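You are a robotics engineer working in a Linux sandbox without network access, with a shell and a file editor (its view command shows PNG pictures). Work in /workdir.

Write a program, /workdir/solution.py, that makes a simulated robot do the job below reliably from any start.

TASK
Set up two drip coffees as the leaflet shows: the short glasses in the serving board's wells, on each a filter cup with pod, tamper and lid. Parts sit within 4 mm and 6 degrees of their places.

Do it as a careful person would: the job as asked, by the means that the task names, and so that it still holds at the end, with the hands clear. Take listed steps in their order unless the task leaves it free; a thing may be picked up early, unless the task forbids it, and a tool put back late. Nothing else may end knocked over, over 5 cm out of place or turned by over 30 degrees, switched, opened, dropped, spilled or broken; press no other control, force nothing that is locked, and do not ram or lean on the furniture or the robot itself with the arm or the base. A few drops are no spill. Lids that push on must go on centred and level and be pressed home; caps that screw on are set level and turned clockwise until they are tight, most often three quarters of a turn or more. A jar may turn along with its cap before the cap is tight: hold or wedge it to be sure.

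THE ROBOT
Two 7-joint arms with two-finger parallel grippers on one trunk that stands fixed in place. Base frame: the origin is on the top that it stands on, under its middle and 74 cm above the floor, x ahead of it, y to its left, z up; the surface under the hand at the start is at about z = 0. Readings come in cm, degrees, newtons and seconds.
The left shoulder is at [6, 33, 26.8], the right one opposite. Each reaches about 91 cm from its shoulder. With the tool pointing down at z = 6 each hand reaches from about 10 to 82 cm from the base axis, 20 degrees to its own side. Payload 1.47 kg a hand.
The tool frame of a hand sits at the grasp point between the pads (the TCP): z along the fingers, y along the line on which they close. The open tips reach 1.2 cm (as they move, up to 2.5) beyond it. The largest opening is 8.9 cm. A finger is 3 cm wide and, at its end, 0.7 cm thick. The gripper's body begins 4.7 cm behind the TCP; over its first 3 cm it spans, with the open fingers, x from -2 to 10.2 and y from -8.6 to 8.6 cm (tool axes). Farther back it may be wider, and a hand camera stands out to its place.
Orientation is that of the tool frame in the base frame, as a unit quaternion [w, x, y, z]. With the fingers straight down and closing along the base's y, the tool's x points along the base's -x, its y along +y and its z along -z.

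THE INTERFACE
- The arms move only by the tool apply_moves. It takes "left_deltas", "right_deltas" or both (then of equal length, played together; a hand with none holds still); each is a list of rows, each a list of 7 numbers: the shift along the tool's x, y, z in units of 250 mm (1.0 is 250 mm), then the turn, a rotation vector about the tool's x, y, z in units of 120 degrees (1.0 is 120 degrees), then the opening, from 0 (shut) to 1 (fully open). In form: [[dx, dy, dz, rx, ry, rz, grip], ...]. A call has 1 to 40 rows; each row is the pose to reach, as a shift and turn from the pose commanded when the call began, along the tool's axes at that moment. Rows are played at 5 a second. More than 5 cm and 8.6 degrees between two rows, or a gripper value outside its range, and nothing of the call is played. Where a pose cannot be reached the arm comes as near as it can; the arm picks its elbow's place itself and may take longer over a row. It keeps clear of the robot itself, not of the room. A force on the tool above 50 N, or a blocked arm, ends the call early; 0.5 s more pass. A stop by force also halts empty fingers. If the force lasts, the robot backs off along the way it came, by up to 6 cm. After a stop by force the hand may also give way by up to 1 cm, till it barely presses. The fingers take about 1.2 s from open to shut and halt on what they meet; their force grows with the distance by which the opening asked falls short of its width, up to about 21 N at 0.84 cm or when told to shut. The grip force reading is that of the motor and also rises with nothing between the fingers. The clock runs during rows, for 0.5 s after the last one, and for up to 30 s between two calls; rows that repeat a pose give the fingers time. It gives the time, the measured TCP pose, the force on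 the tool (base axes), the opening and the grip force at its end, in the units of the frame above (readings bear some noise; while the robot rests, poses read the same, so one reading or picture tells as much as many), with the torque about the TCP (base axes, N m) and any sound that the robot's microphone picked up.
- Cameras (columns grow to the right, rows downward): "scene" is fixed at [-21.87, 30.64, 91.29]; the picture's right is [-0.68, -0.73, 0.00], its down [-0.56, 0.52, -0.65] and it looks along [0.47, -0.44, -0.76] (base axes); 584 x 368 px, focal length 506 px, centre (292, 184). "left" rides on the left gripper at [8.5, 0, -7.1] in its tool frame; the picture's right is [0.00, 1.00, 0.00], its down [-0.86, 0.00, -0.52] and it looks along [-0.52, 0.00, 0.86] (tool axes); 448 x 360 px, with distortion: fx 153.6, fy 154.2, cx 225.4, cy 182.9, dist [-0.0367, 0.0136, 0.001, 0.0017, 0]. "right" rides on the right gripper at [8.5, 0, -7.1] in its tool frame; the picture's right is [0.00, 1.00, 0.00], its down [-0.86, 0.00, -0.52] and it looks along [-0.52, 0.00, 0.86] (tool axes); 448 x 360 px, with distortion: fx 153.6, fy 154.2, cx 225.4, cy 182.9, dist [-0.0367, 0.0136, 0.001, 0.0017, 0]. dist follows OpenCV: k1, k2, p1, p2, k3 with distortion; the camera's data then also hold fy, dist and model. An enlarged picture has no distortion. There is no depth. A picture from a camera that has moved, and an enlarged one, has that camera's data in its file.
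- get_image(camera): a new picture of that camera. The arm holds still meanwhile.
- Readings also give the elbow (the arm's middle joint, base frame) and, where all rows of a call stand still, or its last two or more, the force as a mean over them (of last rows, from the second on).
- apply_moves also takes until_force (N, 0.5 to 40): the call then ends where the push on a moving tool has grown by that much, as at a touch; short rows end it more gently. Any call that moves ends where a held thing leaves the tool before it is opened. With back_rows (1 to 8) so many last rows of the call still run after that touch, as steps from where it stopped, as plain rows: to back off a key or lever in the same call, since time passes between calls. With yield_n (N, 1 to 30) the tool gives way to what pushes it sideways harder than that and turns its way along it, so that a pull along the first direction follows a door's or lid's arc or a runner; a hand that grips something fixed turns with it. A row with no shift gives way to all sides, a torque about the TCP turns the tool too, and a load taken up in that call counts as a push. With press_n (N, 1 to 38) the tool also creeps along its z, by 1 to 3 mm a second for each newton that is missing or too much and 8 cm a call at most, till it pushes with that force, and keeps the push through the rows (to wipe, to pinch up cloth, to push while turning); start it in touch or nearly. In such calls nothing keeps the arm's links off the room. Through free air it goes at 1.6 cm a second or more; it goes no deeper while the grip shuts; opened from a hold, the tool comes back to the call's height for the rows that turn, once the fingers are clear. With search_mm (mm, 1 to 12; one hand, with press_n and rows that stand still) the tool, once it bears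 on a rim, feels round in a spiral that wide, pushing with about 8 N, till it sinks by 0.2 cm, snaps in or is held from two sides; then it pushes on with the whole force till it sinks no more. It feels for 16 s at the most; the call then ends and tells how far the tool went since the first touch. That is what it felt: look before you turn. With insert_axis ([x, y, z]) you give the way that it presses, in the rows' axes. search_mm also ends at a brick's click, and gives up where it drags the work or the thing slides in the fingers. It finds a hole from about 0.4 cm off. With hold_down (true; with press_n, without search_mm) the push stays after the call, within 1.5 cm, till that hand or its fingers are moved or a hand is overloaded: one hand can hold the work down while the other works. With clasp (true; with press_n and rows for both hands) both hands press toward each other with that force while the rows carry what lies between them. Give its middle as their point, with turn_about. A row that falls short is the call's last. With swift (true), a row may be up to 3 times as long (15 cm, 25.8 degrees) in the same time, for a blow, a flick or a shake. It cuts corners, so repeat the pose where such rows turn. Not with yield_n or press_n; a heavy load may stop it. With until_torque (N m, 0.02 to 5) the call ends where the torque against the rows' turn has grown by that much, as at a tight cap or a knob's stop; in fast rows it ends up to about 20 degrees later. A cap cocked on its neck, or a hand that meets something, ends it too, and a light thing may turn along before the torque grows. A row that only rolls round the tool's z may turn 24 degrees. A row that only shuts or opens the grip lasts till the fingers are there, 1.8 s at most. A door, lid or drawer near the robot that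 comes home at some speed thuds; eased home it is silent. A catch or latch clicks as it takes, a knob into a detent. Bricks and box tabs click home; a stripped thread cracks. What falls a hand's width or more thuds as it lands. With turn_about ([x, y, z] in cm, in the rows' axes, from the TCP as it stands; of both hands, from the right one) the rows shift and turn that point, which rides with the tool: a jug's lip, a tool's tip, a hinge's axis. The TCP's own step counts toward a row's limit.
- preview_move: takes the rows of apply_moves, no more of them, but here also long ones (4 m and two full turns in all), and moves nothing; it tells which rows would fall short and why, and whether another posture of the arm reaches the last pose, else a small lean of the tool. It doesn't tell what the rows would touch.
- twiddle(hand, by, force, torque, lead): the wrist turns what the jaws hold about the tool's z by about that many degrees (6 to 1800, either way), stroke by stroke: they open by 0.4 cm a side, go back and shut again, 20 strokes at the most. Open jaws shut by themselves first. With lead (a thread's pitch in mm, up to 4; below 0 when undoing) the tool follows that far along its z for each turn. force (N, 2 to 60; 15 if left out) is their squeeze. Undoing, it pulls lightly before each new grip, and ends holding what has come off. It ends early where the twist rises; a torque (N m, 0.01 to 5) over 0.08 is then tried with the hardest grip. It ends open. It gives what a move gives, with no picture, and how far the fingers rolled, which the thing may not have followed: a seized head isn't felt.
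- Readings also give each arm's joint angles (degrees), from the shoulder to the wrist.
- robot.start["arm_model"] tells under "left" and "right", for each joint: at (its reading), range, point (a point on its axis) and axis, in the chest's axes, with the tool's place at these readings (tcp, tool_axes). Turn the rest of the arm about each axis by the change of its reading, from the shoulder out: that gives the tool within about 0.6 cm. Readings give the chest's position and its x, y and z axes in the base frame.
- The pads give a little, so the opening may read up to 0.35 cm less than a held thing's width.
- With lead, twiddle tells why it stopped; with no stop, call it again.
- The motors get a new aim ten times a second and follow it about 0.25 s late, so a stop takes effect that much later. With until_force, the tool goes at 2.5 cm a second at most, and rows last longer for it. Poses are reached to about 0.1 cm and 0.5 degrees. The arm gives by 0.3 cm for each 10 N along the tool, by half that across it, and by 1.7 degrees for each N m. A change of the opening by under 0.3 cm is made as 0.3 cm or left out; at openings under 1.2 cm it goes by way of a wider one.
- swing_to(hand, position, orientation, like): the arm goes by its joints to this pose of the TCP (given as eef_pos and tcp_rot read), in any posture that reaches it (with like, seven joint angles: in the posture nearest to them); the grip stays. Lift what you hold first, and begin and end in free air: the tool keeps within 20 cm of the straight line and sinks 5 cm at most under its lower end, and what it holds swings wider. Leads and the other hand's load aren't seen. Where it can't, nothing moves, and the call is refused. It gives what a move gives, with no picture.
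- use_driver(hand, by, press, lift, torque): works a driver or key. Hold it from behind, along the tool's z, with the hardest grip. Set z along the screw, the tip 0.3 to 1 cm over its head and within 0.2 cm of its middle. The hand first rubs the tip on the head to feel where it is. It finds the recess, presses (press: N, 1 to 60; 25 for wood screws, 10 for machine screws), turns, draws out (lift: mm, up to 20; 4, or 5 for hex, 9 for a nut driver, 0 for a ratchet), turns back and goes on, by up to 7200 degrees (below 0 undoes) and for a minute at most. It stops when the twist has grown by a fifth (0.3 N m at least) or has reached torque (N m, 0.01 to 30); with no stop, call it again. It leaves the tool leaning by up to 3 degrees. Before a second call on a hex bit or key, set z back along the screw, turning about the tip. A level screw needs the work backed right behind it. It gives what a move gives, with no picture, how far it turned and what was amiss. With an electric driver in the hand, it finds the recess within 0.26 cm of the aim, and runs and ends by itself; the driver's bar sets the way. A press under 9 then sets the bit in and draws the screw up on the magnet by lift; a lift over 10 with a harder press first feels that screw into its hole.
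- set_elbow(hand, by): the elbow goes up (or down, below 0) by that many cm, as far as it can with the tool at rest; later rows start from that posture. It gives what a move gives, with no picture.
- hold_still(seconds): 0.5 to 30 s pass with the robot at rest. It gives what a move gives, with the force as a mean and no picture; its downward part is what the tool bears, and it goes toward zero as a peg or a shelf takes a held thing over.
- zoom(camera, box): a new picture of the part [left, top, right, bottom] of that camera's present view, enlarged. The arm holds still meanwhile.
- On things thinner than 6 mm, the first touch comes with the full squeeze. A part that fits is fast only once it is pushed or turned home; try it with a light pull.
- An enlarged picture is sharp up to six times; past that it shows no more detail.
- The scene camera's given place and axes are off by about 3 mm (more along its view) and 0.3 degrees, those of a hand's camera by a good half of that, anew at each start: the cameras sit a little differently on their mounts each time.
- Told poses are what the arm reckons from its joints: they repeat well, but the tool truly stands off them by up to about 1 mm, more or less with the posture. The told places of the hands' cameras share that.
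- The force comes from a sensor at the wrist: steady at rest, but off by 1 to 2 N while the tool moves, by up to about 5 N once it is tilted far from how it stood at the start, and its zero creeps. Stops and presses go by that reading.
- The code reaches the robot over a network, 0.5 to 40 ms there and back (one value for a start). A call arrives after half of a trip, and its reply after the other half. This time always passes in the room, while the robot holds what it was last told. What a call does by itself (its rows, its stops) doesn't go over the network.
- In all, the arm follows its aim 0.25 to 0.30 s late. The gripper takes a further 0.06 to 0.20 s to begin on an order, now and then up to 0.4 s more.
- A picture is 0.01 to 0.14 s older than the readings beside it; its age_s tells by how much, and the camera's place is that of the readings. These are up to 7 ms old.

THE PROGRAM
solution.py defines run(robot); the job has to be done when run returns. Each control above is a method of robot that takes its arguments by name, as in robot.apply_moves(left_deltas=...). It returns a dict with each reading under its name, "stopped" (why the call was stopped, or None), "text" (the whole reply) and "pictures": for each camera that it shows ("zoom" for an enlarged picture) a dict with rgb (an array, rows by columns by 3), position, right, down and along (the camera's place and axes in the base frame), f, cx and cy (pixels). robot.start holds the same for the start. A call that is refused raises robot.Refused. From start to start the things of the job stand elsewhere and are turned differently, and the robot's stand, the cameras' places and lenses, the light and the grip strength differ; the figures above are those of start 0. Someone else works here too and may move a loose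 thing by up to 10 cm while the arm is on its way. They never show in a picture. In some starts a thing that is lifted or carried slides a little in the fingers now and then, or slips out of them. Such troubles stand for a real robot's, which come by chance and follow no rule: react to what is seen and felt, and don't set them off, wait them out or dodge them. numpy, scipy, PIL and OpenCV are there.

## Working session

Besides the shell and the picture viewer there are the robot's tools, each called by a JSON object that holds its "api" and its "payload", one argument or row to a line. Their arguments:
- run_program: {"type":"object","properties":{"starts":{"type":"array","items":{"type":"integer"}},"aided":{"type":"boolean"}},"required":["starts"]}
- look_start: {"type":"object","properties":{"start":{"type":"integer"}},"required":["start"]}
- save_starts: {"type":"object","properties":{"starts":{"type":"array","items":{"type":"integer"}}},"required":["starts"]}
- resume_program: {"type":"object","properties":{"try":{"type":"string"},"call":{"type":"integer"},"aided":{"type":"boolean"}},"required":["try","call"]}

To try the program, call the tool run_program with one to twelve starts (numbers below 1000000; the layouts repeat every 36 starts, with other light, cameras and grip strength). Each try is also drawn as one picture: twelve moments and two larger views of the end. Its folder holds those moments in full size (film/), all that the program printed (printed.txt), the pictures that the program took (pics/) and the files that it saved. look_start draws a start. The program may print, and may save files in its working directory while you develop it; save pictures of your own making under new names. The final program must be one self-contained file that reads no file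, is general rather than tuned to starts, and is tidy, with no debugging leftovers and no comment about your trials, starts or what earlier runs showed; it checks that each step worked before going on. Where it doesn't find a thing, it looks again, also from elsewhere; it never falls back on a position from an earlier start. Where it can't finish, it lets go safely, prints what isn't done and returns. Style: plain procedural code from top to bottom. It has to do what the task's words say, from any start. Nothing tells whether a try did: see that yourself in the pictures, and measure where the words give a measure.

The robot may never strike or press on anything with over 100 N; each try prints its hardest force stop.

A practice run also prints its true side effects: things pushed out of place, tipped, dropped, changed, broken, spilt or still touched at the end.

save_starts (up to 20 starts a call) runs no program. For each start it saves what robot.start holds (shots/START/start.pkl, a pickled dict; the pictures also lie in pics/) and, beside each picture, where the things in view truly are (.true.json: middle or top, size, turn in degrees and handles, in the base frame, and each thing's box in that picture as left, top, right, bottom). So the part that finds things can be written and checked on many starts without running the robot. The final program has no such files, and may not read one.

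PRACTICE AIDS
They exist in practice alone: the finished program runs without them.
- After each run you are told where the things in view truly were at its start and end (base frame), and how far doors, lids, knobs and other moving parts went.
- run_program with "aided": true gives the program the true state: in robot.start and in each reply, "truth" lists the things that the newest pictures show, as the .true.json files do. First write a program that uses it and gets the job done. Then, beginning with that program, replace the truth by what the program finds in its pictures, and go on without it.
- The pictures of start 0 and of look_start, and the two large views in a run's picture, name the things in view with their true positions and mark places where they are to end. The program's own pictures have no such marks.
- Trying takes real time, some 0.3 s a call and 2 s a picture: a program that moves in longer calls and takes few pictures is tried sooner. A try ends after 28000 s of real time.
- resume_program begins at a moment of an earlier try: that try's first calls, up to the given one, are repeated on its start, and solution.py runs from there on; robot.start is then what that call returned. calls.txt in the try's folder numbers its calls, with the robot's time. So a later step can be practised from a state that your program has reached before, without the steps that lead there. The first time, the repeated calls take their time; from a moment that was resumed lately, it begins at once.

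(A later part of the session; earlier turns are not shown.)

{"api": "run_program", "payload": {
  "starts": [67,69,72,73,74,75,76,77,78,79,80,81],
  "aided": true
}}

```text
start 67: the program ran to its end; ended at 380 s after 302 calls; force stops 0; side effects: none; picture: runs/022_start67/film.png
truly, at the start (base frame, cm): serving board middle [60.9, 14.2, 1.2], turned -160.0 degrees; short glass middle [79.1, 0.8, 3.9], turned -128.0 degrees; filter cup middle [64.2, 43.3, 2.9], turned 134.0 degrees; coffee pod middle [57.2, 31.3, 0.8], turned 94.0 degrees; coffee tamper middle [90.8, 17.1, 1.5], turned -176.0 degrees; filter lid middle [62.7, -0.4, 1.5], turned -93.0 degrees; short glass middle [39.1, 11.9, 3.9], turned -136.0 degrees; filter cup middle [26.9, 15.2, 2.9], turned -169.0 degrees; coffee pod middle [42.1, 37.8, 0.8], turned 76.0 degrees; coffee tamper middle [28.2, -5.6, 1.5], turned 4.0 degrees; filter lid middle [48.8, 27.4, 1.5], turned -165.0 degrees; coffee leaflet middle [67.4, -19.3, 13.3], turned -171.0 degrees
truly, at the end (base frame, cm): serving board middle [60.9, 14.2, 1.2], turned -160.0 degrees; short glass middle [66.7, 16.3, 5.1], turned -93.0 degrees; filter cup middle [66.6, 16.4, 11.3], turned 52.0 degrees; filter lid middle [55.0, 12.3, 15.1], turned -77.0 degrees; short glass middle [55.1, 12.3, 5.1], turned -143.0 degrees; filter cup middle [55.0, 12.2, 11.3], turned 171.0 degrees; filter lid middle [66.6, 16.4, 15.1], turned 128.0 degrees
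All parts of both coffees are set in.

start 69: the program ran to its end; ended at 362 s after 286 calls; force stops 0; side effects: none; picture: runs/022_start69/film.png
truly, at the start (base frame, cm): serving board middle [31.2, -23.1, 1.2], turned 109.0 degrees; short glass middle [19.3, -29.8, 3.9], turned -22.0 degrees; filter cup middle [38.3, 5.8, 2.9], turned -94.0 degrees; coffee pod middle [50.3, -30.4, 0.8], turned -160.0 degrees; coffee tamper middle [15.4, -16.5, 1.5], turned 59.0 degrees; filter lid middle [24.5, -4.6, 1.5], turned -87.0 degrees; short glass middle [32.3, -44.9, 3.9], turned -87.0 degrees; filter cup middle [54.9, -52.0, 2.9], turned 29.0 degrees; coffee pod middle [5.9, -50.5, 0.8], turned -90.0 degrees; coffee tamper middle [18.8, -44.2, 1.5], turned -150.0 degrees; filter lid middle [45.1, -15.8, 1.5], turned 100.0 degrees; coffee leaflet middle [63.3, -17.4, 13.3], turned -78.0 degrees
truly, at the end (base frame, cm): serving board middle [31.2, -23.1, 1.2], turned 109.0 degrees; short glass middle [33.2, -29.1, 5.1], turned -29.0 degrees; filter cup middle [29.2, -17.2, 11.3], turned -123.0 degrees; filter lid middle [29.4, -17.2, 15.1], turned -117.0 degrees; short glass middle [29.3, -17.2, 5.1], turned -36.0 degrees; filter cup middle [33.4, -29.0, 11.3], turned 59.0 degrees; filter lid middle [33.4, -29.1, 15.1], turned 85.0 degrees
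All parts of both coffees are set in.

start 72: the program ran to its end; ended at 325 s after 258 calls; force stops 0; side effects: none; picture: runs/022_start72/film.png
truly, at the start (base frame, cm): serving board middle [32.7, -3.4, 1.2], turned -79.0 degrees; short glass middle [12.6, 1.3, 3.9], turned 133.0 degrees; filter cup middle [31.4, 33.1, 2.9], turned 34.0 degrees; coffee pod middle [19.3, -9.1, 0.8], turned -12.0 degrees; coffee tamper middle [41.5, 10.0, 1.5], turned 23.0 degrees; filter lid middle [45.6, -9.4, 1.5], turned -164.0 degrees; short glass middle [16.7, -18.3, 3.9], turned -152.0 degrees; filter cup middle [36.1, -40.8, 2.9], turned -76.0 degrees; coffee pod middle [38.9, -29.5, 0.8], turned 129.0 degrees; coffee tamper middle [32.1, -21.2, 1.5], turned -157.0 degrees; filter lid middle [49.7, -28.9, 1.5], turned -73.0 degrees; coffee leaflet middle [66.4, -0.4, 13.3], turned -84.0 degrees
truly, at the end (base frame, cm): serving board middle [32.7, -3.4, 1.2], turned -79.0 degrees; short glass middle [31.4, 2.7, 5.1], turned 159.0 degrees; filter cup middle [33.9, -9.5, 11.3], turned 4.0 degrees; filter lid middle [33.8, -9.5, 15.1], turned -156.0 degrees; short glass middle [33.9, -9.5, 5.1], turned -168.0 degrees; filter cup middle [31.5, 2.7, 11.3], turned -8.0 degrees; filter lid middle [31.5, 2.6, 15.1], turned -28.0 degrees
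All parts of both coffees are set in.

start 73: the program ran to its end; ended at 333 s after 275 calls; force stops 0; side effects: none; picture: runs/022_start73/film.png
truly, at the start (base frame, cm): serving board middle [43.4, -18.2, 1.2], turned -32.0 degrees; short glass middle [41.4, -31.1, 3.9], turned 51.0 degrees; filter cup middle [8.2, -7.7, 2.9], turned 146.0 degrees; coffee pod middle [24.1, -27.5, 0.8], turned -84.0 degrees; coffee tamper middle [26.3, -8.1, 1.5], turned -65.0 degrees; filter lid middle [35.5, 4.0, 1.5], turned 81.0 degrees; short glass middle [44.8, -45.2, 3.9], turned -28.0 degrees; filter cup middle [67.4, -38.3, 2.9], turned -126.0 degrees; coffee pod middle [59.0, -32.4, 0.8], turned -68.0 degrees; coffee tamper middle [62.6, -15.9, 1.5], turned 17.0 degrees; filter lid middle [43.2, -3.0, 1.5], turned -135.0 degrees; coffee leaflet middle [67.3, 7.4, 13.3], turned -36.0 degrees
truly, at the end (base frame, cm): serving board middle [43.4, -18.2, 1.2], turned -32.0 degrees; short glass middle [38.1, -14.9, 5.1], turned 81.0 degrees; filter cup middle [38.3, -14.9, 11.3], turned 175.0 degrees; filter lid middle [38.4, -14.8, 15.1], turned 58.0 degrees; short glass middle [48.7, -21.6, 5.1], turned -1.0 degrees; filter cup middle [48.7, -21.4, 11.3], turned -104.0 degrees; filter lid middle [48.7, -21.4, 15.1], turned -157.0 degrees
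All parts of both coffees are set in.

start 74: the program ran to its end; ended at 407 s after 306 calls; force stops 0; side effects: none; picture: runs/022_start74/film.png
truly, at the start (base frame, cm): serving board middle [20.7, -26.8, 1.2], turned -102.0 degrees; short glass middle [36.6, -20.1, 3.9], turned 24.0 degrees; filter cup middle [21.4, 14.0, 2.9], turned -71.0 degrees; coffee pod middle [35.5, -1.6, 0.8], turned -51.0 degrees; coffee tamper middle [35.2, 12.7, 1.5], turned 27.0 degrees; filter lid middle [17.0, -0.7, 1.5], turned 174.0 degrees; short glass middle [43.6, -54.6, 3.9], turned 68.0 degrees; filter cup middle [30.1, -58.7, 2.9], turned -7.0 degrees; coffee pod middle [37.4, -42.9, 0.8], turned 82.0 degrees; coffee tamper middle [12.6, -46.4, 1.5], turned 109.0 degrees; filter lid middle [44.2, -32.9, 1.5], turned 83.0 degrees; coffee leaflet middle [62.0, -26.7, 13.3], turned -95.0 degrees
truly, at the end (base frame, cm): serving board middle [20.7, -26.8, 1.2], turned -102.0 degrees; short glass middle [22.0, -20.7, 5.1], turned -7.0 degrees; filter cup middle [22.1, -20.7, 11.3], turned -117.0 degrees; filter lid middle [22.1, -20.7, 15.1], turned 136.0 degrees; short glass middle [19.4, -32.8, 5.1], turned -116.0 degrees; filter cup middle [19.5, -32.8, 11.3], turned -8.0 degrees; filter lid middle [19.5, -32.8, 15.1], turned -74.0 degrees
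All parts of both coffees are set in.

start 75: the program ran to its end; ended at 371 s after 310 calls; force stops 0; side effects: none; picture: runs/022_start75/film.png
truly, at the start (base frame, cm): serving board middle [28.2, -9.7, 1.2], turned -56.0 degrees; short glass middle [13.2, -9.7, 3.9], turned 41.0 degrees; filter cup middle [6.2, 13.4, 2.9], turned -151.0 degrees; coffee pod middle [41.9, -11.0, 0.8], turned 88.0 degrees; coffee tamper middle [37.7, 3.6, 1.5], turned -12.0 degrees; filter lid middle [29.2, 15.8, 1.5], turned 25.0 degrees; short glass middle [37.3, -32.8, 3.9], turned 145.0 degrees; filter cup middle [52.3, -34.1, 2.9], turned 153.0 degrees; coffee pod middle [18.5, -18.5, 0.8], turned -17.0 degrees; coffee tamper middle [27.0, -28.6, 1.5], turned -91.0 degrees; filter lid middle [57.1, -19.5, 1.5], turned 13.0 degrees; coffee leaflet middle [57.9, 9.1, 13.3], turned -57.0 degrees
truly, at the end (base frame, cm): serving board middle [28.2, -9.7, 1.2], turned -56.0 degrees; short glass middle [24.8, -4.5, 5.1], turned 35.0 degrees; filter cup middle [24.8, -4.4, 11.3], turned 148.0 degrees; filter lid middle [31.7, -14.9, 15.1], turned 2.0 degrees; short glass middle [31.6, -14.9, 5.1], turned 145.0 degrees; filter cup middle [31.8, -14.8, 11.3], turned -169.0 degrees; filter lid middle [24.8, -4.5, 15.1], turned 51.0 degrees
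All parts of both coffees are set in.

start 76: the program ran to its end; ended at 128 s after 135 calls; force stops 0; side effects: none; picture: runs/022_start76/film.png
truly, at the start (base frame, cm): serving board middle [42.2, 22.1, 1.2], turned -139.0 degrees; short glass middle [70.4, 40.7, 3.9], turned 12.0 degrees; filter cup middle [53.1, 52.3, 2.9], turned -168.0 degrees; coffee pod middle [61.7, 29.8, 0.8], turned -24.0 degrees; coffee tamper middle [76.5, 20.4, 1.5], turned 88.0 degrees; filter lid middle [26.5, 10.8, 1.5], turned 12.0 degrees; short glass middle [10.1, 21.0, 3.9], turned 146.0 degrees; filter cup middle [32.5, 32.2, 2.9], turned -97.0 degrees; coffee pod middle [28.8, -8.2, 0.8], turned 6.0 degrees; coffee tamper middle [49.2, 5.5, 1.5], turned -24.0 degrees; filter lid middle [16.7, 2.2, 1.5], turned -132.0 degrees; coffee leaflet middle [57.4, -9.9, 13.3], turned -135.0 degrees
truly, at the end (base frame, cm): serving board middle [42.2, 22.1, 1.2], turned -139.0 degrees; short glass middle [70.3, 41.2, 3.9], turned 7.0 degrees; filter cup middle [53.1, 52.3, 2.9], turned -168.0 degrees; coffee pod middle [61.7, 29.8, 0.8], turned -24.0 degrees; coffee tamper middle [76.5, 20.4, 1.5], turned 88.0 degrees; filter lid middle [26.5, 10.8, 1.5], turned 12.0 degrees; short glass middle [46.8, 26.2, 5.1], turned -147.0 degrees; filter cup middle [32.5, 32.2, 2.9], turned -97.0 degrees; coffee pod middle [28.8, -8.2, 0.8], turned 6.0 degrees; coffee tamper middle [49.2, 5.5, 1.5], turned -24.0 degrees; filter lid middle [16.7, 2.2, 1.5], turned -132.0 degrees
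Not set in: 1 x glass, 2 x cup, 2 x pod, 2 x tamper, 2 x lid

start 77: the program ran to its end; ended at 392 s after 307 calls; force stops 0; side effects: none; picture: runs/022_start77/film.png
truly, at the start (base frame, cm): serving board middle [33.0, -0.6, 1.2], turned 83.0 degrees; short glass middle [47.0, 16.1, 3.9], turned 72.0 degrees; filter cup middle [35.6, 39.7, 2.9], turned 5.0 degrees; coffee pod middle [47.9, 7.1, 0.8], turned -54.0 degrees; coffee tamper middle [16.1, 14.2, 1.5], turned -26.0 degrees; filter lid middle [37.9, 24.7, 1.5], turned -44.0 degrees; short glass middle [37.2, -20.6, 3.9], turned 132.0 degrees; filter cup middle [11.4, -21.4, 2.9], turned 157.0 degrees; coffee pod middle [40.1, -30.8, 0.8], turned 92.0 degrees; coffee tamper middle [18.6, 6.3, 1.5], turned -101.0 degrees; filter lid middle [47.4, -8.8, 1.5], turned 15.0 degrees; coffee leaflet middle [65.4, -2.5, 13.3], turned -99.0 degrees
truly, at the end (base frame, cm): serving board middle [33.0, -0.6, 1.2], turned 83.0 degrees; short glass middle [33.7, 5.5, 5.1], turned 50.0 degrees; filter cup middle [33.8, 5.4, 11.3], turned -54.0 degrees; filter lid middle [33.8, 5.4, 15.1], turned -74.0 degrees; short glass middle [32.1, -6.7, 5.1], turned 162.0 degrees; filter cup middle [32.0, -6.9, 11.3], turned 127.0 degrees; filter lid middle [32.1, -6.9, 15.1], turned 15.0 degrees
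All parts of both coffees are set in.

start 78: the program ran to its end; ended at 389 s after 315 calls; force stops 0; side effects: none; picture: runs/022_start78/film.png
truly, at the start (base frame, cm): serving board middle [34.5, -18.7, 1.2], turned -80.0 degrees; short glass middle [16.1, 4.2, 3.9], turned 2.0 degrees; filter cup middle [14.3, -20.0, 2.9], turned 61.0 degrees; coffee pod middle [32.9, 0.7, 0.8], turned 26.0 degrees; coffee tamper middle [24.5, 19.8, 1.5], turned 10.0 degrees; filter lid middle [46.7, 6.4, 1.5], turned 27.0 degrees; short glass middle [52.9, -51.7, 3.9], turned 172.0 degrees; filter cup middle [38.7, -53.1, 2.9], turned -167.0 degrees; coffee pod middle [20.0, -33.8, 0.8], turned -2.0 degrees; coffee tamper middle [48.4, -7.8, 1.5], turned -175.0 degrees; filter lid middle [52.8, -22.1, 1.5], turned -149.0 degrees; coffee leaflet middle [63.1, 3.8, 13.3], turned -76.0 degrees
truly, at the end (base frame, cm): serving board middle [34.5, -18.7, 1.2], turned -80.0 degrees; short glass middle [35.5, -24.8, 5.1], turned -58.0 degrees; filter cup middle [33.4, -12.7, 11.3], turned 62.0 degrees; filter lid middle [33.4, -12.8, 15.1], turned 12.0 degrees; short glass middle [33.4, -12.7, 5.1], turned -128.0 degrees; filter cup middle [35.5, -24.8, 11.3], turned -121.0 degrees; filter lid middle [35.7, -24.8, 15.1], turned -126.0 degrees
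All parts of both coffees are set in.

start 79: the program ran to its end; ended at 326 s after 268 calls; force stops 0; side effects: none; picture: runs/022_start79/film.png
truly, at the start (base frame, cm): serving board middle [42.2, -19.9, 1.2], turned -31.0 degrees; short glass middle [37.2, -32.4, 3.9], turned -128.0 degrees; filter cup middle [12.9, 1.1, 2.9], turned -23.0 degrees; coffee pod middle [25.2, -32.6, 0.8], turned -33.0 degrees; coffee tamper middle [19.6, -14.3, 1.5], turned 106.0 degrees; filter lid middle [54.1, -10.2, 1.5], turned -48.0 degrees; short glass middle [33.8, -43.6, 3.9], turned 130.0 degrees; filter cup middle [54.4, -57.5, 2.9], turned -117.0 degrees; coffee pod middle [45.4, -39.6, 0.8], turned -75.0 degrees; coffee tamper middle [70.7, -30.1, 1.5], turned 68.0 degrees; filter lid middle [62.1, -24.6, 1.5], turned -66.0 degrees; coffee leaflet middle [49.6, 11.1, 13.3], turned -34.0 degrees
truly, at the end (base frame, cm): serving board middle [42.2, -19.9, 1.2], turned -31.0 degrees; short glass middle [47.5, -23.1, 5.1], turned -113.0 degrees; filter cup middle [36.9, -16.6, 11.3], turned -17.0 degrees; filter lid middle [36.9, -16.7, 15.1], turned -41.0 degrees; short glass middle [36.8, -16.7, 5.1], turned -177.0 degrees; filter cup middle [47.5, -23.1, 11.3], turned -78.0 degrees; filter lid middle [47.5, -23.1, 15.1], turned -59.0 degrees; coffee leaflet middle [49.6, 11.1, 13.3], turned -34.0 degrees
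All parts of both coffees are set in.

start 80: the program ran to its end; ended at 421 s after 343 calls; force stops 0; side effects: none; picture: runs/022_start80/film.png
truly, at the start (base frame, cm): serving board middle [57.3, 17.4, 1.2], turned -163.0 degrees; short glass middle [79.6, 11.4, 3.9], turned -134.0 degrees; filter cup middle [71.6, 47.9, 2.9], turned 130.0 degrees; coffee pod middle [86.9, 30.2, 0.8], turned -130.0 degrees; coffee tamper middle [77.8, 28.8, 1.5], turned 50.0 degrees; filter lid middle [56.3, 31.6, 1.5], turned -36.0 degrees; short glass middle [37.1, 14.3, 3.9], turned -97.0 degrees; filter cup middle [24.8, 10.6, 2.9], turned -116.0 degrees; coffee pod middle [38.6, 26.2, 0.8], turned 21.0 degrees; coffee tamper middle [59.8, 3.6, 1.5], turned -123.0 degrees; filter lid middle [41.3, -0.6, 1.5], turned 84.0 degrees; coffee leaflet middle [62.2, -15.1, 13.3], turned -175.0 degrees
truly, at the end (base frame, cm): serving board middle [57.3, 17.4, 1.2], turned -163.0 degrees; short glass middle [63.2, 19.2, 5.1], turned -103.0 degrees; filter cup middle [63.2, 19.2, 11.3], turned 100.0 degrees; filter lid middle [63.3, 19.2, 15.1], turned -51.0 degrees; short glass middle [51.5, 15.5, 5.1], turned -111.0 degrees; filter cup middle [51.6, 15.5, 11.3], turned -101.0 degrees; filter lid middle [51.5, 15.5, 15.1], turned 114.0 degrees
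All parts of both coffees are set in.

start 81: the program ran to its end; ended at 347 s after 267 calls; force stops 0; side effects: none; picture: runs/022_start81/film.png
truly, at the start (base frame, cm): serving board middle [33.6, -9.4, 1.2], turned -88.0 degrees; short glass middle [13.4, -0.3, 3.9], turned -131.0 degrees; filter cup middle [13.1, 18.3, 2.9], turned -59.0 degrees; coffee pod middle [41.7, 11.1, 0.8], turned 29.0 degrees; coffee tamper middle [48.0, -17.0, 1.5], turned -21.0 degrees; filter lid middle [46.8, -2.2, 1.5], turned -41.0 degrees; short glass middle [13.8, -9.6, 3.9], turned -4.0 degrees; filter cup middle [55.8, -31.8, 2.9], turned -44.0 degrees; coffee pod middle [27.1, -38.2, 0.8], turned 93.0 degrees; coffee tamper middle [35.9, -40.3, 1.5], turned -106.0 degrees; filter lid middle [20.7, -19.2, 1.5], turned -154.0 degrees; coffee leaflet middle [64.8, 3.9, 13.3], turned -87.0 degrees
truly, at the end (base frame, cm): serving board middle [33.6, -9.4, 1.2], turned -88.0 degrees; short glass middle [33.9, -15.5, 5.1], turned -124.0 degrees; filter cup middle [33.9, -15.6, 11.3], turned -30.0 degrees; filter lid middle [33.8, -15.6, 15.1], turned -64.0 degrees; short glass middle [33.3, -3.1, 5.1], turned 3.0 degrees; filter cup middle [33.3, -3.1, 11.3], turned 0.0 degrees; filter lid middle [33.3, -3.2, 15.1], turned -132.0 degrees
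All parts of both coffees are set in.
```

```bash
cd /workdir; python3 tmp/fin.py runs/022_* | tail -30; grep -h "NUDGE\|EXC\|REFUSED" runs/022_*/dev.log | cut -c1-200 | head -20; echo; tail -70 runs/022_start76/dev.log | cut -c1-220
```

```text
glass 23 abs pct50/90/max [0.09 0.15 0.22] rel [0.09 0.15 0.22] tilt 0.0 dz 0.0 0.0
cup 22 abs pct50/90/max [0.11 0.18 0.28] rel [0.1  0.22 0.22] tilt 0.0 dz 0.0 0.0
pod 22 abs pct50/90/max [0.12 0.23 0.28] rel [0.1  0.22 0.28] tilt 0.0 dz 0.0 0.0
tamper 22 abs pct50/90/max [0.13 0.22 0.23] rel [0.1  0.14 0.22] tilt 0.0 dz 0.0 0.0
lid 22 abs pct50/90/max [0.11 0.23 0.28] rel [0.1  0.14 0.2 ] tilt 0.0 dz 0.0 0.0
[ 247.6] NUDGE tamper [-0.21  0.03] leeway 0.16 lean 0.75
[ 210.9] NUDGE cup [ 0.15 -0.09] leeway 0.12 lean 0.31
[ 168.9] REFUSED 133 swing_to {'hand': 'right', 'position': [26.824182498597708, -37.12891514337621, 17.51023424780884], 'orientation': [-0.2904594978560798, 0.2468401104907439, 0.9212198336973717, 0.
[ 223.8] NUDGE cup [-0.14  0.12] leeway 0.10 lean 0.31
[ 237.1] NUDGE cup [-0.04  0.1 ] leeway 0.11 lean 1.86

    #31 swing l [42.15, 32.97, 40.05] q[0, -31, 0, 121, 0, 78, 0] F[0.0, 0.1, 0.0] op8.88 0.1N  
    #32 swing l [24.09, 32.99, 33.0] q[0, -72, 0, 150, 0, 90, 0] F[-0.2, 0.2, 0.2] op8.88 0.1N  
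    #38 swing l [30.06, -8.67, 32.96] q[57, -9, 3, 113, 0, 64, 0] F[-0.1, 0.1, 0.1] op8.88 0.1N  
    #44 swing l [41.77, 26.73, 36.82] q[8, -27, 1, 121, 0, 80, 0] F[-0.3, 0.0, -0.1] op8.88 0.1N  
    #45 swing l [24.38, 48.44, 38.0] q[-39, -45, -1, 129, 0, 96, 1] F[-0.4, -0.2, 0.3] op8.88 0.0N  
    #46 swing r [31.66, -14.93, 35.7] q[35, -37, 0, 130, 0, 81, 0] F[-0.1, -0.1, -0.3] op8.88 0.1N  
    #47 swing r [18.94, 2.74, 32.96] q[70, -29, 0, 131, 0, 66, 0] F[-0.1, -0.5, -0.7] op8.88 0.0N  
    #52 swing r [28.43, -17.26, 34.76] q[34, -51, 0, 140, 1, 78, -1] F[0.0, -0.4, -0.6] op8.88 0.1N  
    #53 swing r [23.96, -32.98, 32.94] q[0, -73, 0, 150, 0, 90, 0] F[-0.3, -0.2, -0.4] op8.88 0.1N  
    #57 swing r [31.84, -14.73, 36.89] q[34, -41, 1, 132, 0, 77, 0] F[0.1, -0.3, -0.9] op8.88 0.0N  
    #58 swing r [22.36, 12.16, 32.99] q[68, -9, 2, 113, 0, 64, 0] F[-0.1, -0.6, -0.5] op8.88 0.0N  
    #60 swing r [35.63, -12.22, 36.87] q[33, -27, 2, 121, 0, 80, 0] F[0.2, -0.1, -0.4] op8.88 0.1N  
    #61 swing r [29.97, -32.93, 37.99] q[0, -45, 0, 129, 0, 96, 0] F[0.0, 0.0, -0.1] op8.88 0.0N  
    #62 swing l [49.74, 40.45, 40.41] q[-10, -10, 0, 100, 0, 84, 1] F[-0.3, 0.2, -0.2] op8.88 0.1N  
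    #63 swing l [66.2, 10.98, 32.93] q[20, 24, 1, 72, 0, 72, 0] F[-0.6, 0.2, 0.1] op8.88 0.1N  
[  55.3] survey [('glass', [70.1, 41.2], 1.19), ('pod', [61.6, 30.4], 1.09), ('tamper', [76.2, 21.1], 1.07), ('cup', [32.3, 32.5], 1.23), ('glass', [29.0, -0.3], 0.65), ('tamper', [49.4, 5.9], 1.06), ('glass', [10.1, 20.
    #65 swing l [41.41, 16.4, 42.7] q[24, -24, 1, 111, 0, 81, 0] F[0.2, 0.1, 0.0] op8.88 0.1N  
    #66 swing l [21.65, 24.02, 32.9] q[29, -73, 0, 150, 0, 90, -1] F[0.1, 0.0, 0.4] op8.88 0.1N  
    #73 swing l [39.97, 20.75, 40.03] q[19, -31, 0, 121, 0, 78, -1] F[0.0, -0.3, 0.1] op8.88 0.0N  
    #74 swing l [63.02, 23.0, 32.97] q[13, 10, -4, 91, 1, 67, 0] F[0.0, 0.3, 0.0] op8.88 0.0N  
    #81 swing l [38.71, 0.52, 36.32] q[46, -13, -2, 112, 0, 69, 0] F[-0.1, 0.2, 0.2] op8.88 0.1N  
    #82 swing l [14.31, -14.3, 32.96] q[77, -9, 3, 114, 0, 64, 0] F[-0.3, -0.2, 0.2] op8.88 0.1N  
    #89 swing l [38.88, 5.41, 33.38] q[38, -20, 1, 123, 0, 65, 0] F[0.1, -0.1, 0.1] op8.88 0.0N  
    #90 swing l [43.99, 33.0, 33.0] q[0, -29, 0, 131, 0, 66, 0] F[0.1, -0.2, -0.4] op8.88 0.0N  
[  74.8] survey [('glass', [10.1, 20.9], 0.92), ('cup', [32.4, 32.6], 1.23), ('glass', [28.3, -2.4], 0.65), ('lid', [16.7, 2.7], 1.02), ('lid', [26.5, 11.3], 1.05), ('tamper', [76.3, 21.1], 1.07), ('pod', [29.2, -7.8], 1
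[  74.8] survey [('glass', [10.1, 20.9], 0.92), ('cup', [32.4, 32.6], 1.23), ('glass', [28.3, -2.4], 0.65), ('lid', [16.7, 2.7], 1.02), ('lid', [26.5, 11.3], 1.05), ('tamper', [76.3, 21.1], 1.07), ('pod', [29.2, -7.8], 1
[  74.8] choose glass 1.01 left [69.97 41.13  0.  ] 0 [-7. 38. -0. 74. -0. 68.  0.]
    #96 apply l [44.01, 32.96, 33.0] q[0, -29, 0, 131, 0, 66, 0] F[0.0, -0.4, -0.1] op8.4 0.1N  
    #97 swing l [58.64, 36.38, 29.46] q[-2, 5, -2, 102, 0, 67, 0] F[0.1, 0.1, 0.2] op8.4 0.0N  
    #98 swing l [70.01, 41.17, 16.55] q[-7, 38, -1, 74, 0, 68, 0] F[-0.4, -0.7, -0.2] op8.4 0.1N  
    #100 apply l [70.1, 41.11, 10.25] q[-7, 42, -1, 78, 0, 60, 0] F[-0.2, -0.1, 0.1] op8.4 0.1N  
[  82.5]   see glass pick pic 62 moved [-0.05 -0.01 -0.15] lean 0.31 match 0.57 err [-0.29, 0.4, -0.15]t0
    #102 apply l [70.1, 40.98, 7.31] q[-7, 44, -1, 80, 1, 56, 0] F[-0.6, -0.1, 0.0] op8.4 0.1N  
    #103 apply l [70.07, 41.02, 7.31] q[-7, 44, -1, 80, 1, 56, 0] F[-0.2, 0.1, 0.4] op5.88 21.1N  
    #104 apply l [70.1, 41.02, 13.54] q[-7, 39, -1, 76, 1, 64, 0] F[-0.1, 0.0, -0.3] op2.08 1.2N stopped in row 5 (left hand): the held thing left the tool; the commanded pose is now the  
[  89.4] LOST [70.1  41.02 13.53] False
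[  89.4]    TRUTH scene [('glass', [70.3, 41.2, 3.9], 0)]
[  89.4]    TRUTH left [('glass', [70.3, 41.2, 3.9], 0)]
    #109 apply l [70.1, 41.02, 13.52] q[-7, 39, -1, 76, 1, 64, 0] F[-0.3, -0.3, 0.1] op8.45 0.0N  
    #110 apply l [70.1, 41.02, 13.52] q[-7, 39, -1, 76, 1, 64, 0] F[-0.3, -0.1, 0.2] op8.45 0.1N  
[  94.1] choose glass 1.02 left [28.34 -2.43  0.  ] 0 [ 58.  -5.  -0. 133.  -0.  52.  -2.]
    #111 swing l [28.43, -2.4, 16.65] q[49, -5, 8, 133, 1, 52, -4] F[0.1, 0.0, -0.1] op8.45 0.0N  
[  97.6] FALLEN glass 1 0.33 [ 8.6  0.2 89.8 59.4] 0.21 [  9.8  -0.1  88.5 240.3] 0.21 [  8.7   0.1  85.4 224.6] 0.19 [ 30.1  -8.4   8.4 131. ]
[  97.6] choose glass 5.67 left [10.07 20.87  0.  ] 24 [ 72. -48.   1. 164.  -0.  88.  -2.]
    #113 swing l [10.17, 20.82, 16.53] q[70, -48, 2, 164, 0, 88, -4] F[0.0, 0.0, -0.2] op8.45 0.0N  
    #115 apply l [10.3, 21.22, 10.7] q[70, -42, 3, 172, 0, 75, -4] F[0.0, 0.0, 0.2] op8.45 0.2N  
[ 103.8]   see glass pick pic 65 moved [-0.07  0.12 -0.04] lean 0.63 match 0.53 err [0.25, 0.46, -0.04]t0
    #117 apply l [10.36, 21.45, 7.24] q[69, -36, 3, 175, 0, 65, -4] F[-0.2, 0.3, 0.5] op8.45 0.0N  
    #118 apply l [10.39, 21.4, 7.3] q[69, -36, 3, 175, 0, 65, -4] F[-0.2, 0.4, 0.5] op5.92 21.8N  
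    #119 apply l [10.36, 21.42, 16.57] q[70, -50, 2, 165, 0, 89, -4] F[0.3, 0.3, -1.3] op5.92 22.2N  
[ 110.1]   see glass check_grip pic 66 moved [ 0.31 -0.   -0.03] lean 0.57 match 0.41 err [0.24, 0.26, -0.04]t0
[ 110.1]    grip [ 2.94 -0.3   6.69] tilt 24.00
    #121 swing l [38.61, 27.06, 14.8] q[12, -1, -3, 130, 1, 74, 2] F[-0.4, 0.5, -1.2] op5.92 21.2N  
[ 112.5]   see well set_in pic 67 moved [-0.15  0.38  0.07] lean 0.05 match 0.92 err [-0.25, 0.49, 0.07]t0
    #123 apply l [46.59, 26.39, 14.75] q[12, 14, -3, 112, 1, 79, 1] F[-0.1, 0.0, -1.2] op5.92 21.5N  
    #124 apply l [46.64, 26.25, 10.67] q[12, 17, -3, 115, 1, 72, 1] F[-0.2, 0.1, -0.8] op5.92 21.5N  
[ 115.0]   see glass check_grip pic 68 moved [0.04 0.02 0.07] lean 1.09 match 0.41 err [-0.22, 0.39, 0.04]t0
[ 115.0]    grip [ 2.94 -0.32  6.61] tilt 24.00
    #126 apply l [46.54, 26.4, 10.5] q[11, 17, -3, 115, 1, 72, 0] F[-0.4, 0.1, -0.8] op5.92 21.7N  
    #127 apply l [46.59, 26.34, 8.44] q[11, 19, -2, 116, 1, 69, 0] F[0.1, -0.2, 0.3] op5.92 21.6N stopped in row 23 (left hand): the force on the tool changed by as much as was asked; the  
[ 121.0]    lowered, short by -0.07 off [-0. -0.]
    #128 apply l [46.59, 26.34, 8.44] q[11, 19, -2, 116, 1, 69, 0] F[-0.4, 0.1, 0.6] op7.75 0.1N  
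    #129 apply l [46.55, 26.3, 14.8] q[11, 13, -2, 112, 1, 78, 1] F[-0.4, 0.1, -0.1] op7.75 0.1N  
    #130 apply l [38.6, 27.0, 14.85] q[12, -1, -2, 130, 1, 74, 2] F[-0.3, 0.1, 0.1] op7.75 0.1N  
[ 124.9]   see glass look_into_stack pic 69 moved [-0.12 -0.01 -0.12] lean 0.84 match 0.77 err [-0.23, 0.42, -0.05]t0
[ 124.9] PLACED glass rel [0. 0. 0.] abs [-0.12 -0.01] lean 0.84
[ 124.9] choose glass inf
    #132 swing l [24.37, 48.44, 38.06] q[-39, -45, -1, 128, 0, 96, 1] F[0.0, 0.3, 0.2] op7.75 0.1N  
[ 127.8] END []
[ 127.8] real time 147.59 cpu 17.43
```

```bash
cd /workdir; cat dev/p6_handle.py
```

```text
# ---------------------------------------------------------------- taking a part and setting it down

YAWS = np.arange(0.0, 360, 7.5)
TILTS = (0, -12, 12, -24, 24, -35, -46, 46, -55, -65, -75, 65, -86, 86, -104, 104, -125, 125)
STANDING_TILTS = (-80, 50)  # held with a tilt beyond these, a part cannot be stood on the table
ASIDE = 8.3  # how far a held part stands off its goal for the camera to see that goal
RELAY_COST = 20.0  # what it counts against a way that the part has to be set down and taken anew


def planned_grip(kind, tilt):
    """An upright part's base and axis in the tool frame, when it is taken with the fingers leaning by tilt."""
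    part, axis = PARTS[kind], UP @ tool_axes(0.0, tilt)
    bite = part["bite"] if abs(tilt) < 70 else min(part["bite"], 0.9)
    pinch = part["pinch"] if STANDING_TILTS[0] < tilt < STANDING_TILTS[1] else min(part["pinch"], 4.4)
    height = max(pinch, part["floor"] - bite * axis[2] + 1.5 * abs(axis[0]))
    return dict(kind=kind, base=UP * (tip_reach(part["width"]) - bite) - height * axis, axis=axis)


def tilt_of(grip):
    return np.degrees(np.arctan2(-grip["axis"][0], -grip["axis"][2]))


def can_stand(grip):
    return STANDING_TILTS[0] < tilt_of(grip) < STANDING_TILTS[1]


def turn_onto(axis, goal):
    """The smallest turn that takes one unit vector to another."""
    k = np.cross(np.eye(3), np.cross(axis, goal))
    return np.eye(3) + k + k @ k / (1 + axis @ goal)


def tips_below(axes, opening):
    """How far the lowest corner of the finger tips lies below the TCP."""
    return np.abs(axes[..., 2, :]) @ [1.5, opening / 2 + 0.7, tip_reach(opening)]


def approach(hand, grip, base, skip, aside=0.0, axis=UP):
    """The best way down to where the gripped part has this base and axis: its cost, first posture and lift.

    A way down to a stack begins aside of it, and is made with the part in the hand.
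    """
    part, axes = PARTS[grip["kind"]], turn_onto(UP, axis) @ tool_axes(YAWS, tilt_of(grip))
    low = base - axes @ grip["base"]
    from_above = (axes[:, 2, 2] < -0.2) & (np.abs(axes[:, 2, 1]) < 0.15)
    usable = from_above & (low[:, 2] > tips_below(axes, part["width"]) + 0.1)
    if apart(base, ARMS[hand]["point"][0]) > 95 or not usable.any():
        return np.inf, None, 0.0
    axes, low = axes[usable], low[usable]
    lift = max(tallest() + 1.5 - base[2], part["entry"] + 3.5 if aside else 6.0)
    end = part["entry"] if aside and part["into"] == "cup" else 0
    path = [low + UP * lift + heading(YAWS[usable]) * aside, low + UP * lift, low + UP * end]
    q, cost = rate(hand, path[not aside:], axes, part["gape"], grip if aside else None, skip)
    cost += 20 * np.abs(axes[:, 2, 1]) + 4 * shunned(hand, q, 25) + 12 * shunned(hand, q, 5)
    return cost.min() + abs(tilt_of(grip)) / 12, q[cost.argmin()], lift


def seat_of(stack, kind):
    return wells()[stack is WORLD["stacks"][1]] + UP * PARTS[kind]["seat"]


def way_in(hand, grip):
    """The best stack for a gripped part, with the way to it: cost, first posture, lift and stack."""
    kind, ways = grip["kind"], [(np.inf, None, 0.0, None)]
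    if abs(tilt_of(grip)) <= PARTS[kind]["tilt"]:
        ways += [(*approach(hand, grip, seat_of(stack, kind), stack, ASIDE), stack) for stack in lacking(kind)]
    return min(ways, key=lambda way: way[0])


def best_taker(kind):
    """The hand and grip that are best for setting in a part of this kind, after the cost of doing so."""
    takers = [(hand, planned_grip(kind, tilt)) for hand in HANDS for tilt in TILTS[:3]]
    return min(((way_in(*taker)[0], *taker) for taker in takers), key=lambda way: way[0])


def choose(kind):
    """Which part to take next and how: the hand, the part, the grip and the posture over it; None with no way."""
    best, choice, by_relay = np.inf, None, best_taker(kind)[0] + RELAY_COST
    for tilt in TILTS:
        if best < 3 + abs(tilt) / 6:
            break
        grip = planned_grip(kind, tilt)
        for hand in HANDS:
            ways = [(*approach(hand, grip, part["at"], part, axis=part["axis"]), part)
                    for part in loose(kind)[:len(lacking(kind))]]
            cost, q, _, part = min(ways, key=lambda way: way[0])
            if cost < best:
                cost += min(way_in(hand, grip)[0], by_relay) + (0 if can_stand(grip) else 2 * RELAY_COST)
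            if cost < best:
                best, choice = cost, (hand, part, grip, q)
    dbg('choose', kind, best, *((choice[0], choice[1]['at'], int(round(tilt_of(choice[2]))), choice[3].round()) if choice else ()))
    return choice


def inspect(robot, hand, kind, base, axis=UP, shift=0.4, tilt=4.0, squash=np.eye(3)):
    """Takes a close picture of a thing and measures it: its base and axis, or None if it is not there."""
    radius, height = np.max(RINGS[kind], 0)
    picture = take_of(robot, hand, base + axis * height / 2, 2 * radius + height / 2 + 2 + 3 * shift)
    found, direction, match = measure(picture, kind, base, axis, shift, tilt, squash)
    SPY.mark(kind, base, axis, found, direction, match)
    return (found, direction) if match > 0.3 else None


def check_grip(robot, hand):
    """Measures how the part sits in the fingers now; False if it is gone."""
    if not gripping(robot, hand):
        return False
    grip, (tcp, axes) = ARMS[hand]["load"], tool_pose(hand)
    kind, base, axis = grip["kind"], tcp + axes @ grip["base"], axes @ grip["axis"]
    narrowed = max(1 - READINGS[hand + "_opening"] / SOFT_POD_WIDTH, 0) if kind == "pod" else 0
    squash = np.eye(3) - narrowed * np.outer(axes[:, 1], axes[:, 1])
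    seen = (inspect(robot, hand, kind, base, axis, 0.35, 3.5, squash)
            or inspect(robot, hand, kind, base, axis, 0.9, 14.0, squash))
    if not seen:
        return False
    grip["base"] = (seen[0] - tcp) @ axes
    if PARTS[kind]["height"] * np.linalg.norm(seen[1] - axis) > 0.3:
        grip["axis"] = unit(seen[1] @ axes * [1, 0, 1])
    dbg('   grip', grip['base'], 'tilt', float(tilt_of(grip)))
    return True


def let_go(robot, hand, opening, height):
    ARMS[hand]["load"] = None
    move(robot, hand, opening=opening)
    rise(robot, hand, height)


def room_at(hand, tcp, axes, opening, skip):
    """Whether the empty hand at this nearby pose keeps clear of all but the part or stack to skip."""
    return clearance(hand, solve(hand, posture(hand), tcp, axes[None])[0], opening, None, skip, False)[0] > 0.1


def grasp(robot, hand, grip, base, axes, top):
    """From above a part, goes down round it and closes; with no hold, goes up to the height top and returns False."""
    if not move(robot, hand, base - axes @ grip["base"], axes, step=0.4, feel=5):
        ARMS[hand]["load"] = dict(grip)
        move(robot, hand)
        if gripping(robot, hand):
            return True
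    let_go(robot, hand, ARMS[hand]["opening"], top)
    return False


def pick(robot, hand, planned, grip, q):
    """Goes to a loose part, makes sure that it is there and at rest, and lifts it."""
    kind = planned["kind"]
    gape = PARTS[kind]["gape"]
    if ARMS[hand]["opening"] != gape:
        move(robot, hand, opening=gape)
    if not travel(robot, hand, q):
        return False
    forget(planned)
    WORLD["lost"], (tcp, axes) = planned["at"], tool_pose(hand)
    picture = take_of(robot, hand, bulk(planned)[0], 19)
    record(sightings(picture))
    if planned["score"] <= DOUBTFUL and missing([kind], DOUBTFUL):
        record_fallen([picture], kind)
    part = next((p for p in loose(kind) if apart(p["at"], planned["at"]) < 1.5), None)
    if not part or part["axis"] @ planned["axis"] < 0.96:
        return False
    base, axes = part["at"], turn_onto(planned["axis"], part["axis"]) @ axes
    low = base - axes @ grip["base"]
    if not room_at(hand, low, axes, gape, part):
        return False
    hover = max(tallest(), bulk(part)[2]) + 1 + tips_below(axes, gape)
    move(robot, hand, low * [1, 1, 0] + UP * hover, axes, step=1.5)
    forget(part)
    if part["axis"] is UP:
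        seen = inspect(robot, hand, kind, base, tilt=2.0)
        if not seen or apart(seen[0], base) > 0.8:
            rise(robot, hand, tcp[2])
            return False
        base = seen[0] * [1, 1, 0]
    if not grasp(robot, hand, grip, base, axes, tcp[2]):
        return False
    rise(robot, hand, tcp[2])
    return True


def held_over(hand, base, axis=UP):
    """The tool pose that gives the held part this base and axis."""
    grip, axes = ARMS[hand]["load"], tool_pose(hand)[1]
    axes = turn_onto(axes @ grip["axis"], axis) @ axes
    return base - axes @ grip["base"], axes


def lower(robot, hand, base, beyond, axis=UP):
    """Lowers the held part to a place and beyond, until it bears; returns how far short of the place it stopped."""
    tcp, axes = held_over(hand, base, axis)
    move(robot, hand, tcp - UP * beyond, axes, step=0.1, feel=2.5)
    dbg('   lowered, short by', float(tool_pose(hand)[0][2] - tcp[2]), 'off', (tool_pose(hand)[0] - tcp)[:2])
    return tool_pose(hand)[0][2] - tcp[2]


def insert(robot, hand, seat):
    """Lowers the held part into its seat, trying to each side where it hangs on the rim; False if it stays out."""
    kind = ARMS[hand]["load"]["kind"]
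    rim = seat + UP * PARTS[kind]["entry"]
    for aside in [np.zeros(3), *0.15 * heading(np.array([0.0, 180, 90, 270]))]:
        move(robot, hand, *held_over(hand, rim + aside + UP * 0.8), step=1.5)
        if not check_grip(robot, hand):
            break
        move(robot, hand, *held_over(hand, rim + aside + UP * 0.8))
        if kind == "pod":  # the fingers do not fit into the cup beside it, so it is let go just inside the rim
            short = lower(robot, hand, rim + aside - UP * 0.3, 0.0)
        else:
            short = lower(robot, hand, seat + aside, 0.4)
        if short < (0.27 if kind in ("cup", "pod", "lid") else 0.5):
            return True
        rise(robot, hand, held_over(hand, rim)[0][2] + 0.8)
    return False


def look_into_stack(robot, hand, kind, seat, view):
    """From the viewing pose, measures a part that has been set in: its base and axis, or None if it is not there."""
    move(robot, hand, *view)
    return inspect(robot, hand, kind, seat) or inspect(robot, hand, kind, seat + UP * 0.5, shift=0.8, tilt=12.0)


def centre(robot, hand, stack, grip, axes, view, seen, goal, leeway):
    """Shifts a part within its seat until it is seen to be level and near the goal; returns how it was last seen."""
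    kind, top = grip["kind"], view[0][2]
    part = PARTS[kind]
    for slack in (0.0, 0.03, 0.06, 0.09):
        if not seen or max(apart(seen[0], goal) - leeway, lean_of(seen[1]) - 4) < slack:
            break
        base = seen[0] + (seen[1] - UP) * part["pinch"]
        low = base - axes @ grip["base"]
        if not room_at(hand, low, axes, part["release"], stack):
            break
        dbg('NUDGE', kind, (seen[0] - goal)[:2], 'leeway', float(leeway), 'lean', float(lean_of(seen[1])))
        move(robot, hand, low * [1, 1, 0] + UP * top, axes, part["release"])
        if grasp(robot, hand, grip, base, axes, top):
            rise(robot, hand, tool_pose(hand)[0][2] + 0.3)
            if check_grip(robot, hand):
                move(robot, hand, *held_over(hand, goal * [1, 1, 0] + UP * (max(base[2], goal[2]) + 0.3)))
                lower(robot, hand, goal, 0.4)
            let_go(robot, hand, part["release"], top)
        seen = look_into_stack(robot, hand, kind, goal, view)
    return seen


def set_in(robot, hand, stack, q, lift):
    """Sets the held part in its stack and sees to it that it sits right; False if it has not gone in."""
    kind = ARMS[hand]["load"]["kind"]
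    part, seat = PARTS[kind], seat_of(stack, kind)
    under = seat * [1, 1, 0] + UP * (BOARD_TOP if kind == "glass" else PARTS[part["into"]]["seat"])
    if not (travel(robot, hand, q) and gripping(robot, hand)):
        return False
    holder = (inspect(robot, hand, part["into"], under, tilt=1.0)
              or inspect(robot, hand, part["into"], under, shift=(1, 1, 0.3), tilt=1.0))
    if not holder:
        ARMS[hand]["shunned"].append(q)
        find_board(robot)
        return False
    view, seat = tool_pose(hand), seat + holder[0] - under - stack["offset"]
    goal = seat + stack["offset"] / 2  # midway between the well's axis and that of the holder
    move(robot, hand, *held_over(hand, goal + UP * lift))
    top = tool_pose(hand)[0][2]
    if not insert(robot, hand, goal) and gripping(robot, hand):
        rise(robot, hand, top)
        return False
    grip, axes = ARMS[hand]["load"], tool_pose(hand)[1]
    let_go(robot, hand, part["release"], top)
    seen = look_into_stack(robot, hand, kind, goal, view)
    if kind != "pod":
        seen = centre(robot, hand, stack, grip, axes, view, seen, goal, 0.16)
    if not seen:
        return False
    offset = (seen[0] - seat) * [1, 1, 0]
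    if kind in ("glass", "cup"):
        stack["offset"] = offset
    if kind == "pod":  # it lies out of the fingers' reach, so the cup is shifted to bring both near the well's axis
        span, cup_grip = offset - stack["offset"], planned_grip("cup", tilt_of(grip))
        cup_grip["base"][1] = grip["base"][1]
        cup_goal, leeway = holder[0] - stack["offset"] - span / 2, 0.26 - min(np.linalg.norm(span), 0.34) / 2
        cup = centre(robot, hand, stack, cup_grip, axes, view, holder, cup_goal, leeway)
        if cup:
            stack["offset"] = (cup[0] - seat) * [1, 1, 0]
            offset = stack["offset"] + span
    dbg('PLACED', kind, 'rel', offset - stack['offset'], 'abs', offset[:2], 'lean', float(lean_of(seen[1])))
    off, lean = np.linalg.norm(offset), lean_of(seen[1])
    if off > 0.4 or lean > 6:
        print(f"Not done well: a {kind} sits {off:.1f} cm off its place and leans by {lean:.0f} degrees.")
    stack["parts"].append(kind)
    return True


def set_down(robot, hand, onward=True):
    """Sets the held part on a free spot of the table; with onward, on one from which a hand can take it to a stack.

    A part that cannot be stood up from this grip is laid there, where it is easier to get at.
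    """
    grip, (tcp, axes) = ARMS[hand]["load"], tool_pose(hand)
    kind, spots, stands = grip["kind"], table_spots(), can_stand(grip)
    rest = np.array([[0, 0, 0 if stands else LYING.get(kind, 0), bearing(axes @ grip["axis"])]])
    _, taker, next_grip = best_taker(kind)
    free = room_gap(spots + UP, grip) - PARTS[kind]["radius"]
    awkward = apart(spots, tcp) / 8 + 3 * np.maximum(9 - free, 0)
    for h, radius in [(hand, 46 + abs(tilt_of(grip)) / 2 * stands)] + [(taker, 46)] * onward:
        awkward += np.maximum(np.abs(apart(spots, ARMS[h]["point"][0]) - radius) - 9, 0)
    usable = np.flatnonzero((free > 2.5) & on_table(spots, 8) & (apart(spots, np.zeros(3)) > 18))
    ways = []
    for spot in spots[usable[np.argsort(awkward[usable])[:30]]]:
        (base,), (axis,) = ([spot], [UP]) if stands else settled(kind, rest + [*spot, 0])
        cost, q, _ = approach(hand, grip, base, grip, axis=axis)
        ways.append((cost + (approach(taker, next_grip, spot, grip)[0] if onward and cost < 20 else 0), q, base, axis))
        if ways[-1][0] < 2.5 + abs(tilt_of(grip)) / 12:
            break
    for cost, q, base, axis in sorted(ways, key=lambda way: way[0])[:3]:
        if np.isfinite(cost) and gripping(robot, hand) and travel(robot, hand, q):
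            top = tool_pose(hand)[0][2]
            dbg('RELAY', base, axis, cost)
            move(robot, hand, *held_over(hand, base + UP * 1.5, axis), step=1.5)
            check_grip(robot, hand)
            lower(robot, hand, base, 0.9, axis)
            let_go(robot, hand, PARTS[kind]["gape"], top)
            record([dict(kind=kind, at=base, axis=axis, score=1.5 if stands else DOUBTFUL)])
            return True
    return False


def empty_hand(robot, hand):
    """Frees a hand whose part is gone or can go nowhere: whatever it still holds is put on the table."""
    if gripping(robot, hand) and set_down(robot, hand, onward=False):
        return
    WORLD["lost"] = tool_pose(hand)[0]
    dbg('LOST', WORLD['lost'], gripping(robot, hand))
    SPY.dump(robot, hand)
    if gripping(robot, hand):
        lower(robot, hand, WORLD["lost"] * [1, 1, 0], 0.9)
    let_go(robot, hand, ARMS[hand]["opening"], WORLD["lost"][2])


def deliver(robot, hand):
    """Takes the held part to a stack, or else to a spot on the way there; the hand is empty afterward."""
    kind = ARMS[hand]["load"]["kind"]
    for _ in range(5):
        if not check_grip(robot, hand):
            break
        cost, q, lift, stack = way_in(hand, ARMS[hand]["load"])
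        direct = cost < RELAY_COST or cost < best_taker(kind)[0] + RELAY_COST
        if set_in(robot, hand, stack, q, lift) if direct else set_down(robot, hand):
            return
    empty_hand(robot, hand)


# ---------------------------------------------------------------- the job


def do_step(robot, kind):
    """Gives both stacks their part of this kind; False if that fails."""
    for _ in range(12):
        if missing([kind]):
            search(robot, [kind])
        choice = loose(kind) and choose(kind)
        if not choice:
            break
        hand, _, _, q = choice
        if pick(robot, *choice):
            deliver(robot, hand)
        else:
            ARMS[hand]["shunned"].append(q)
        if not lacking(kind):
            return True
    return False


def make_coffees(robot):
    if not look_around(robot) or not (WORLD["board"] or find_board(robot)):
        print("The leaflet or the board was not found.")
        return
    search(robot, STEPS)
    for kind in STEPS:
        if not do_step(robot, kind):
            break
    for hand in HANDS:
        park(robot, hand)


def run(robot):
    note(robot.start)
    load_arms(robot.start)
    WORLD.update(table=None, wall=None, leaflet=None, board=None, lost=None, loose=[],
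                 stacks=[dict(parts=[], offset=np.zeros(3)) for _ in range(2)])
    try:
        make_coffees(robot)
    except robot.Refused as refusal:
        print(f"The robot refused a call: {refusal}")
        for hand in HANDS:
            if ARMS[hand]["load"]:
                empty_hand(robot, hand)
    undone = [f"{len(lacking(kind))} x {kind}" for kind in STEPS if lacking(kind)]
    print("Not set in: " + ", ".join(undone) if undone else "All parts of both coffees are set in.")
    SPY.judge(robot)
```

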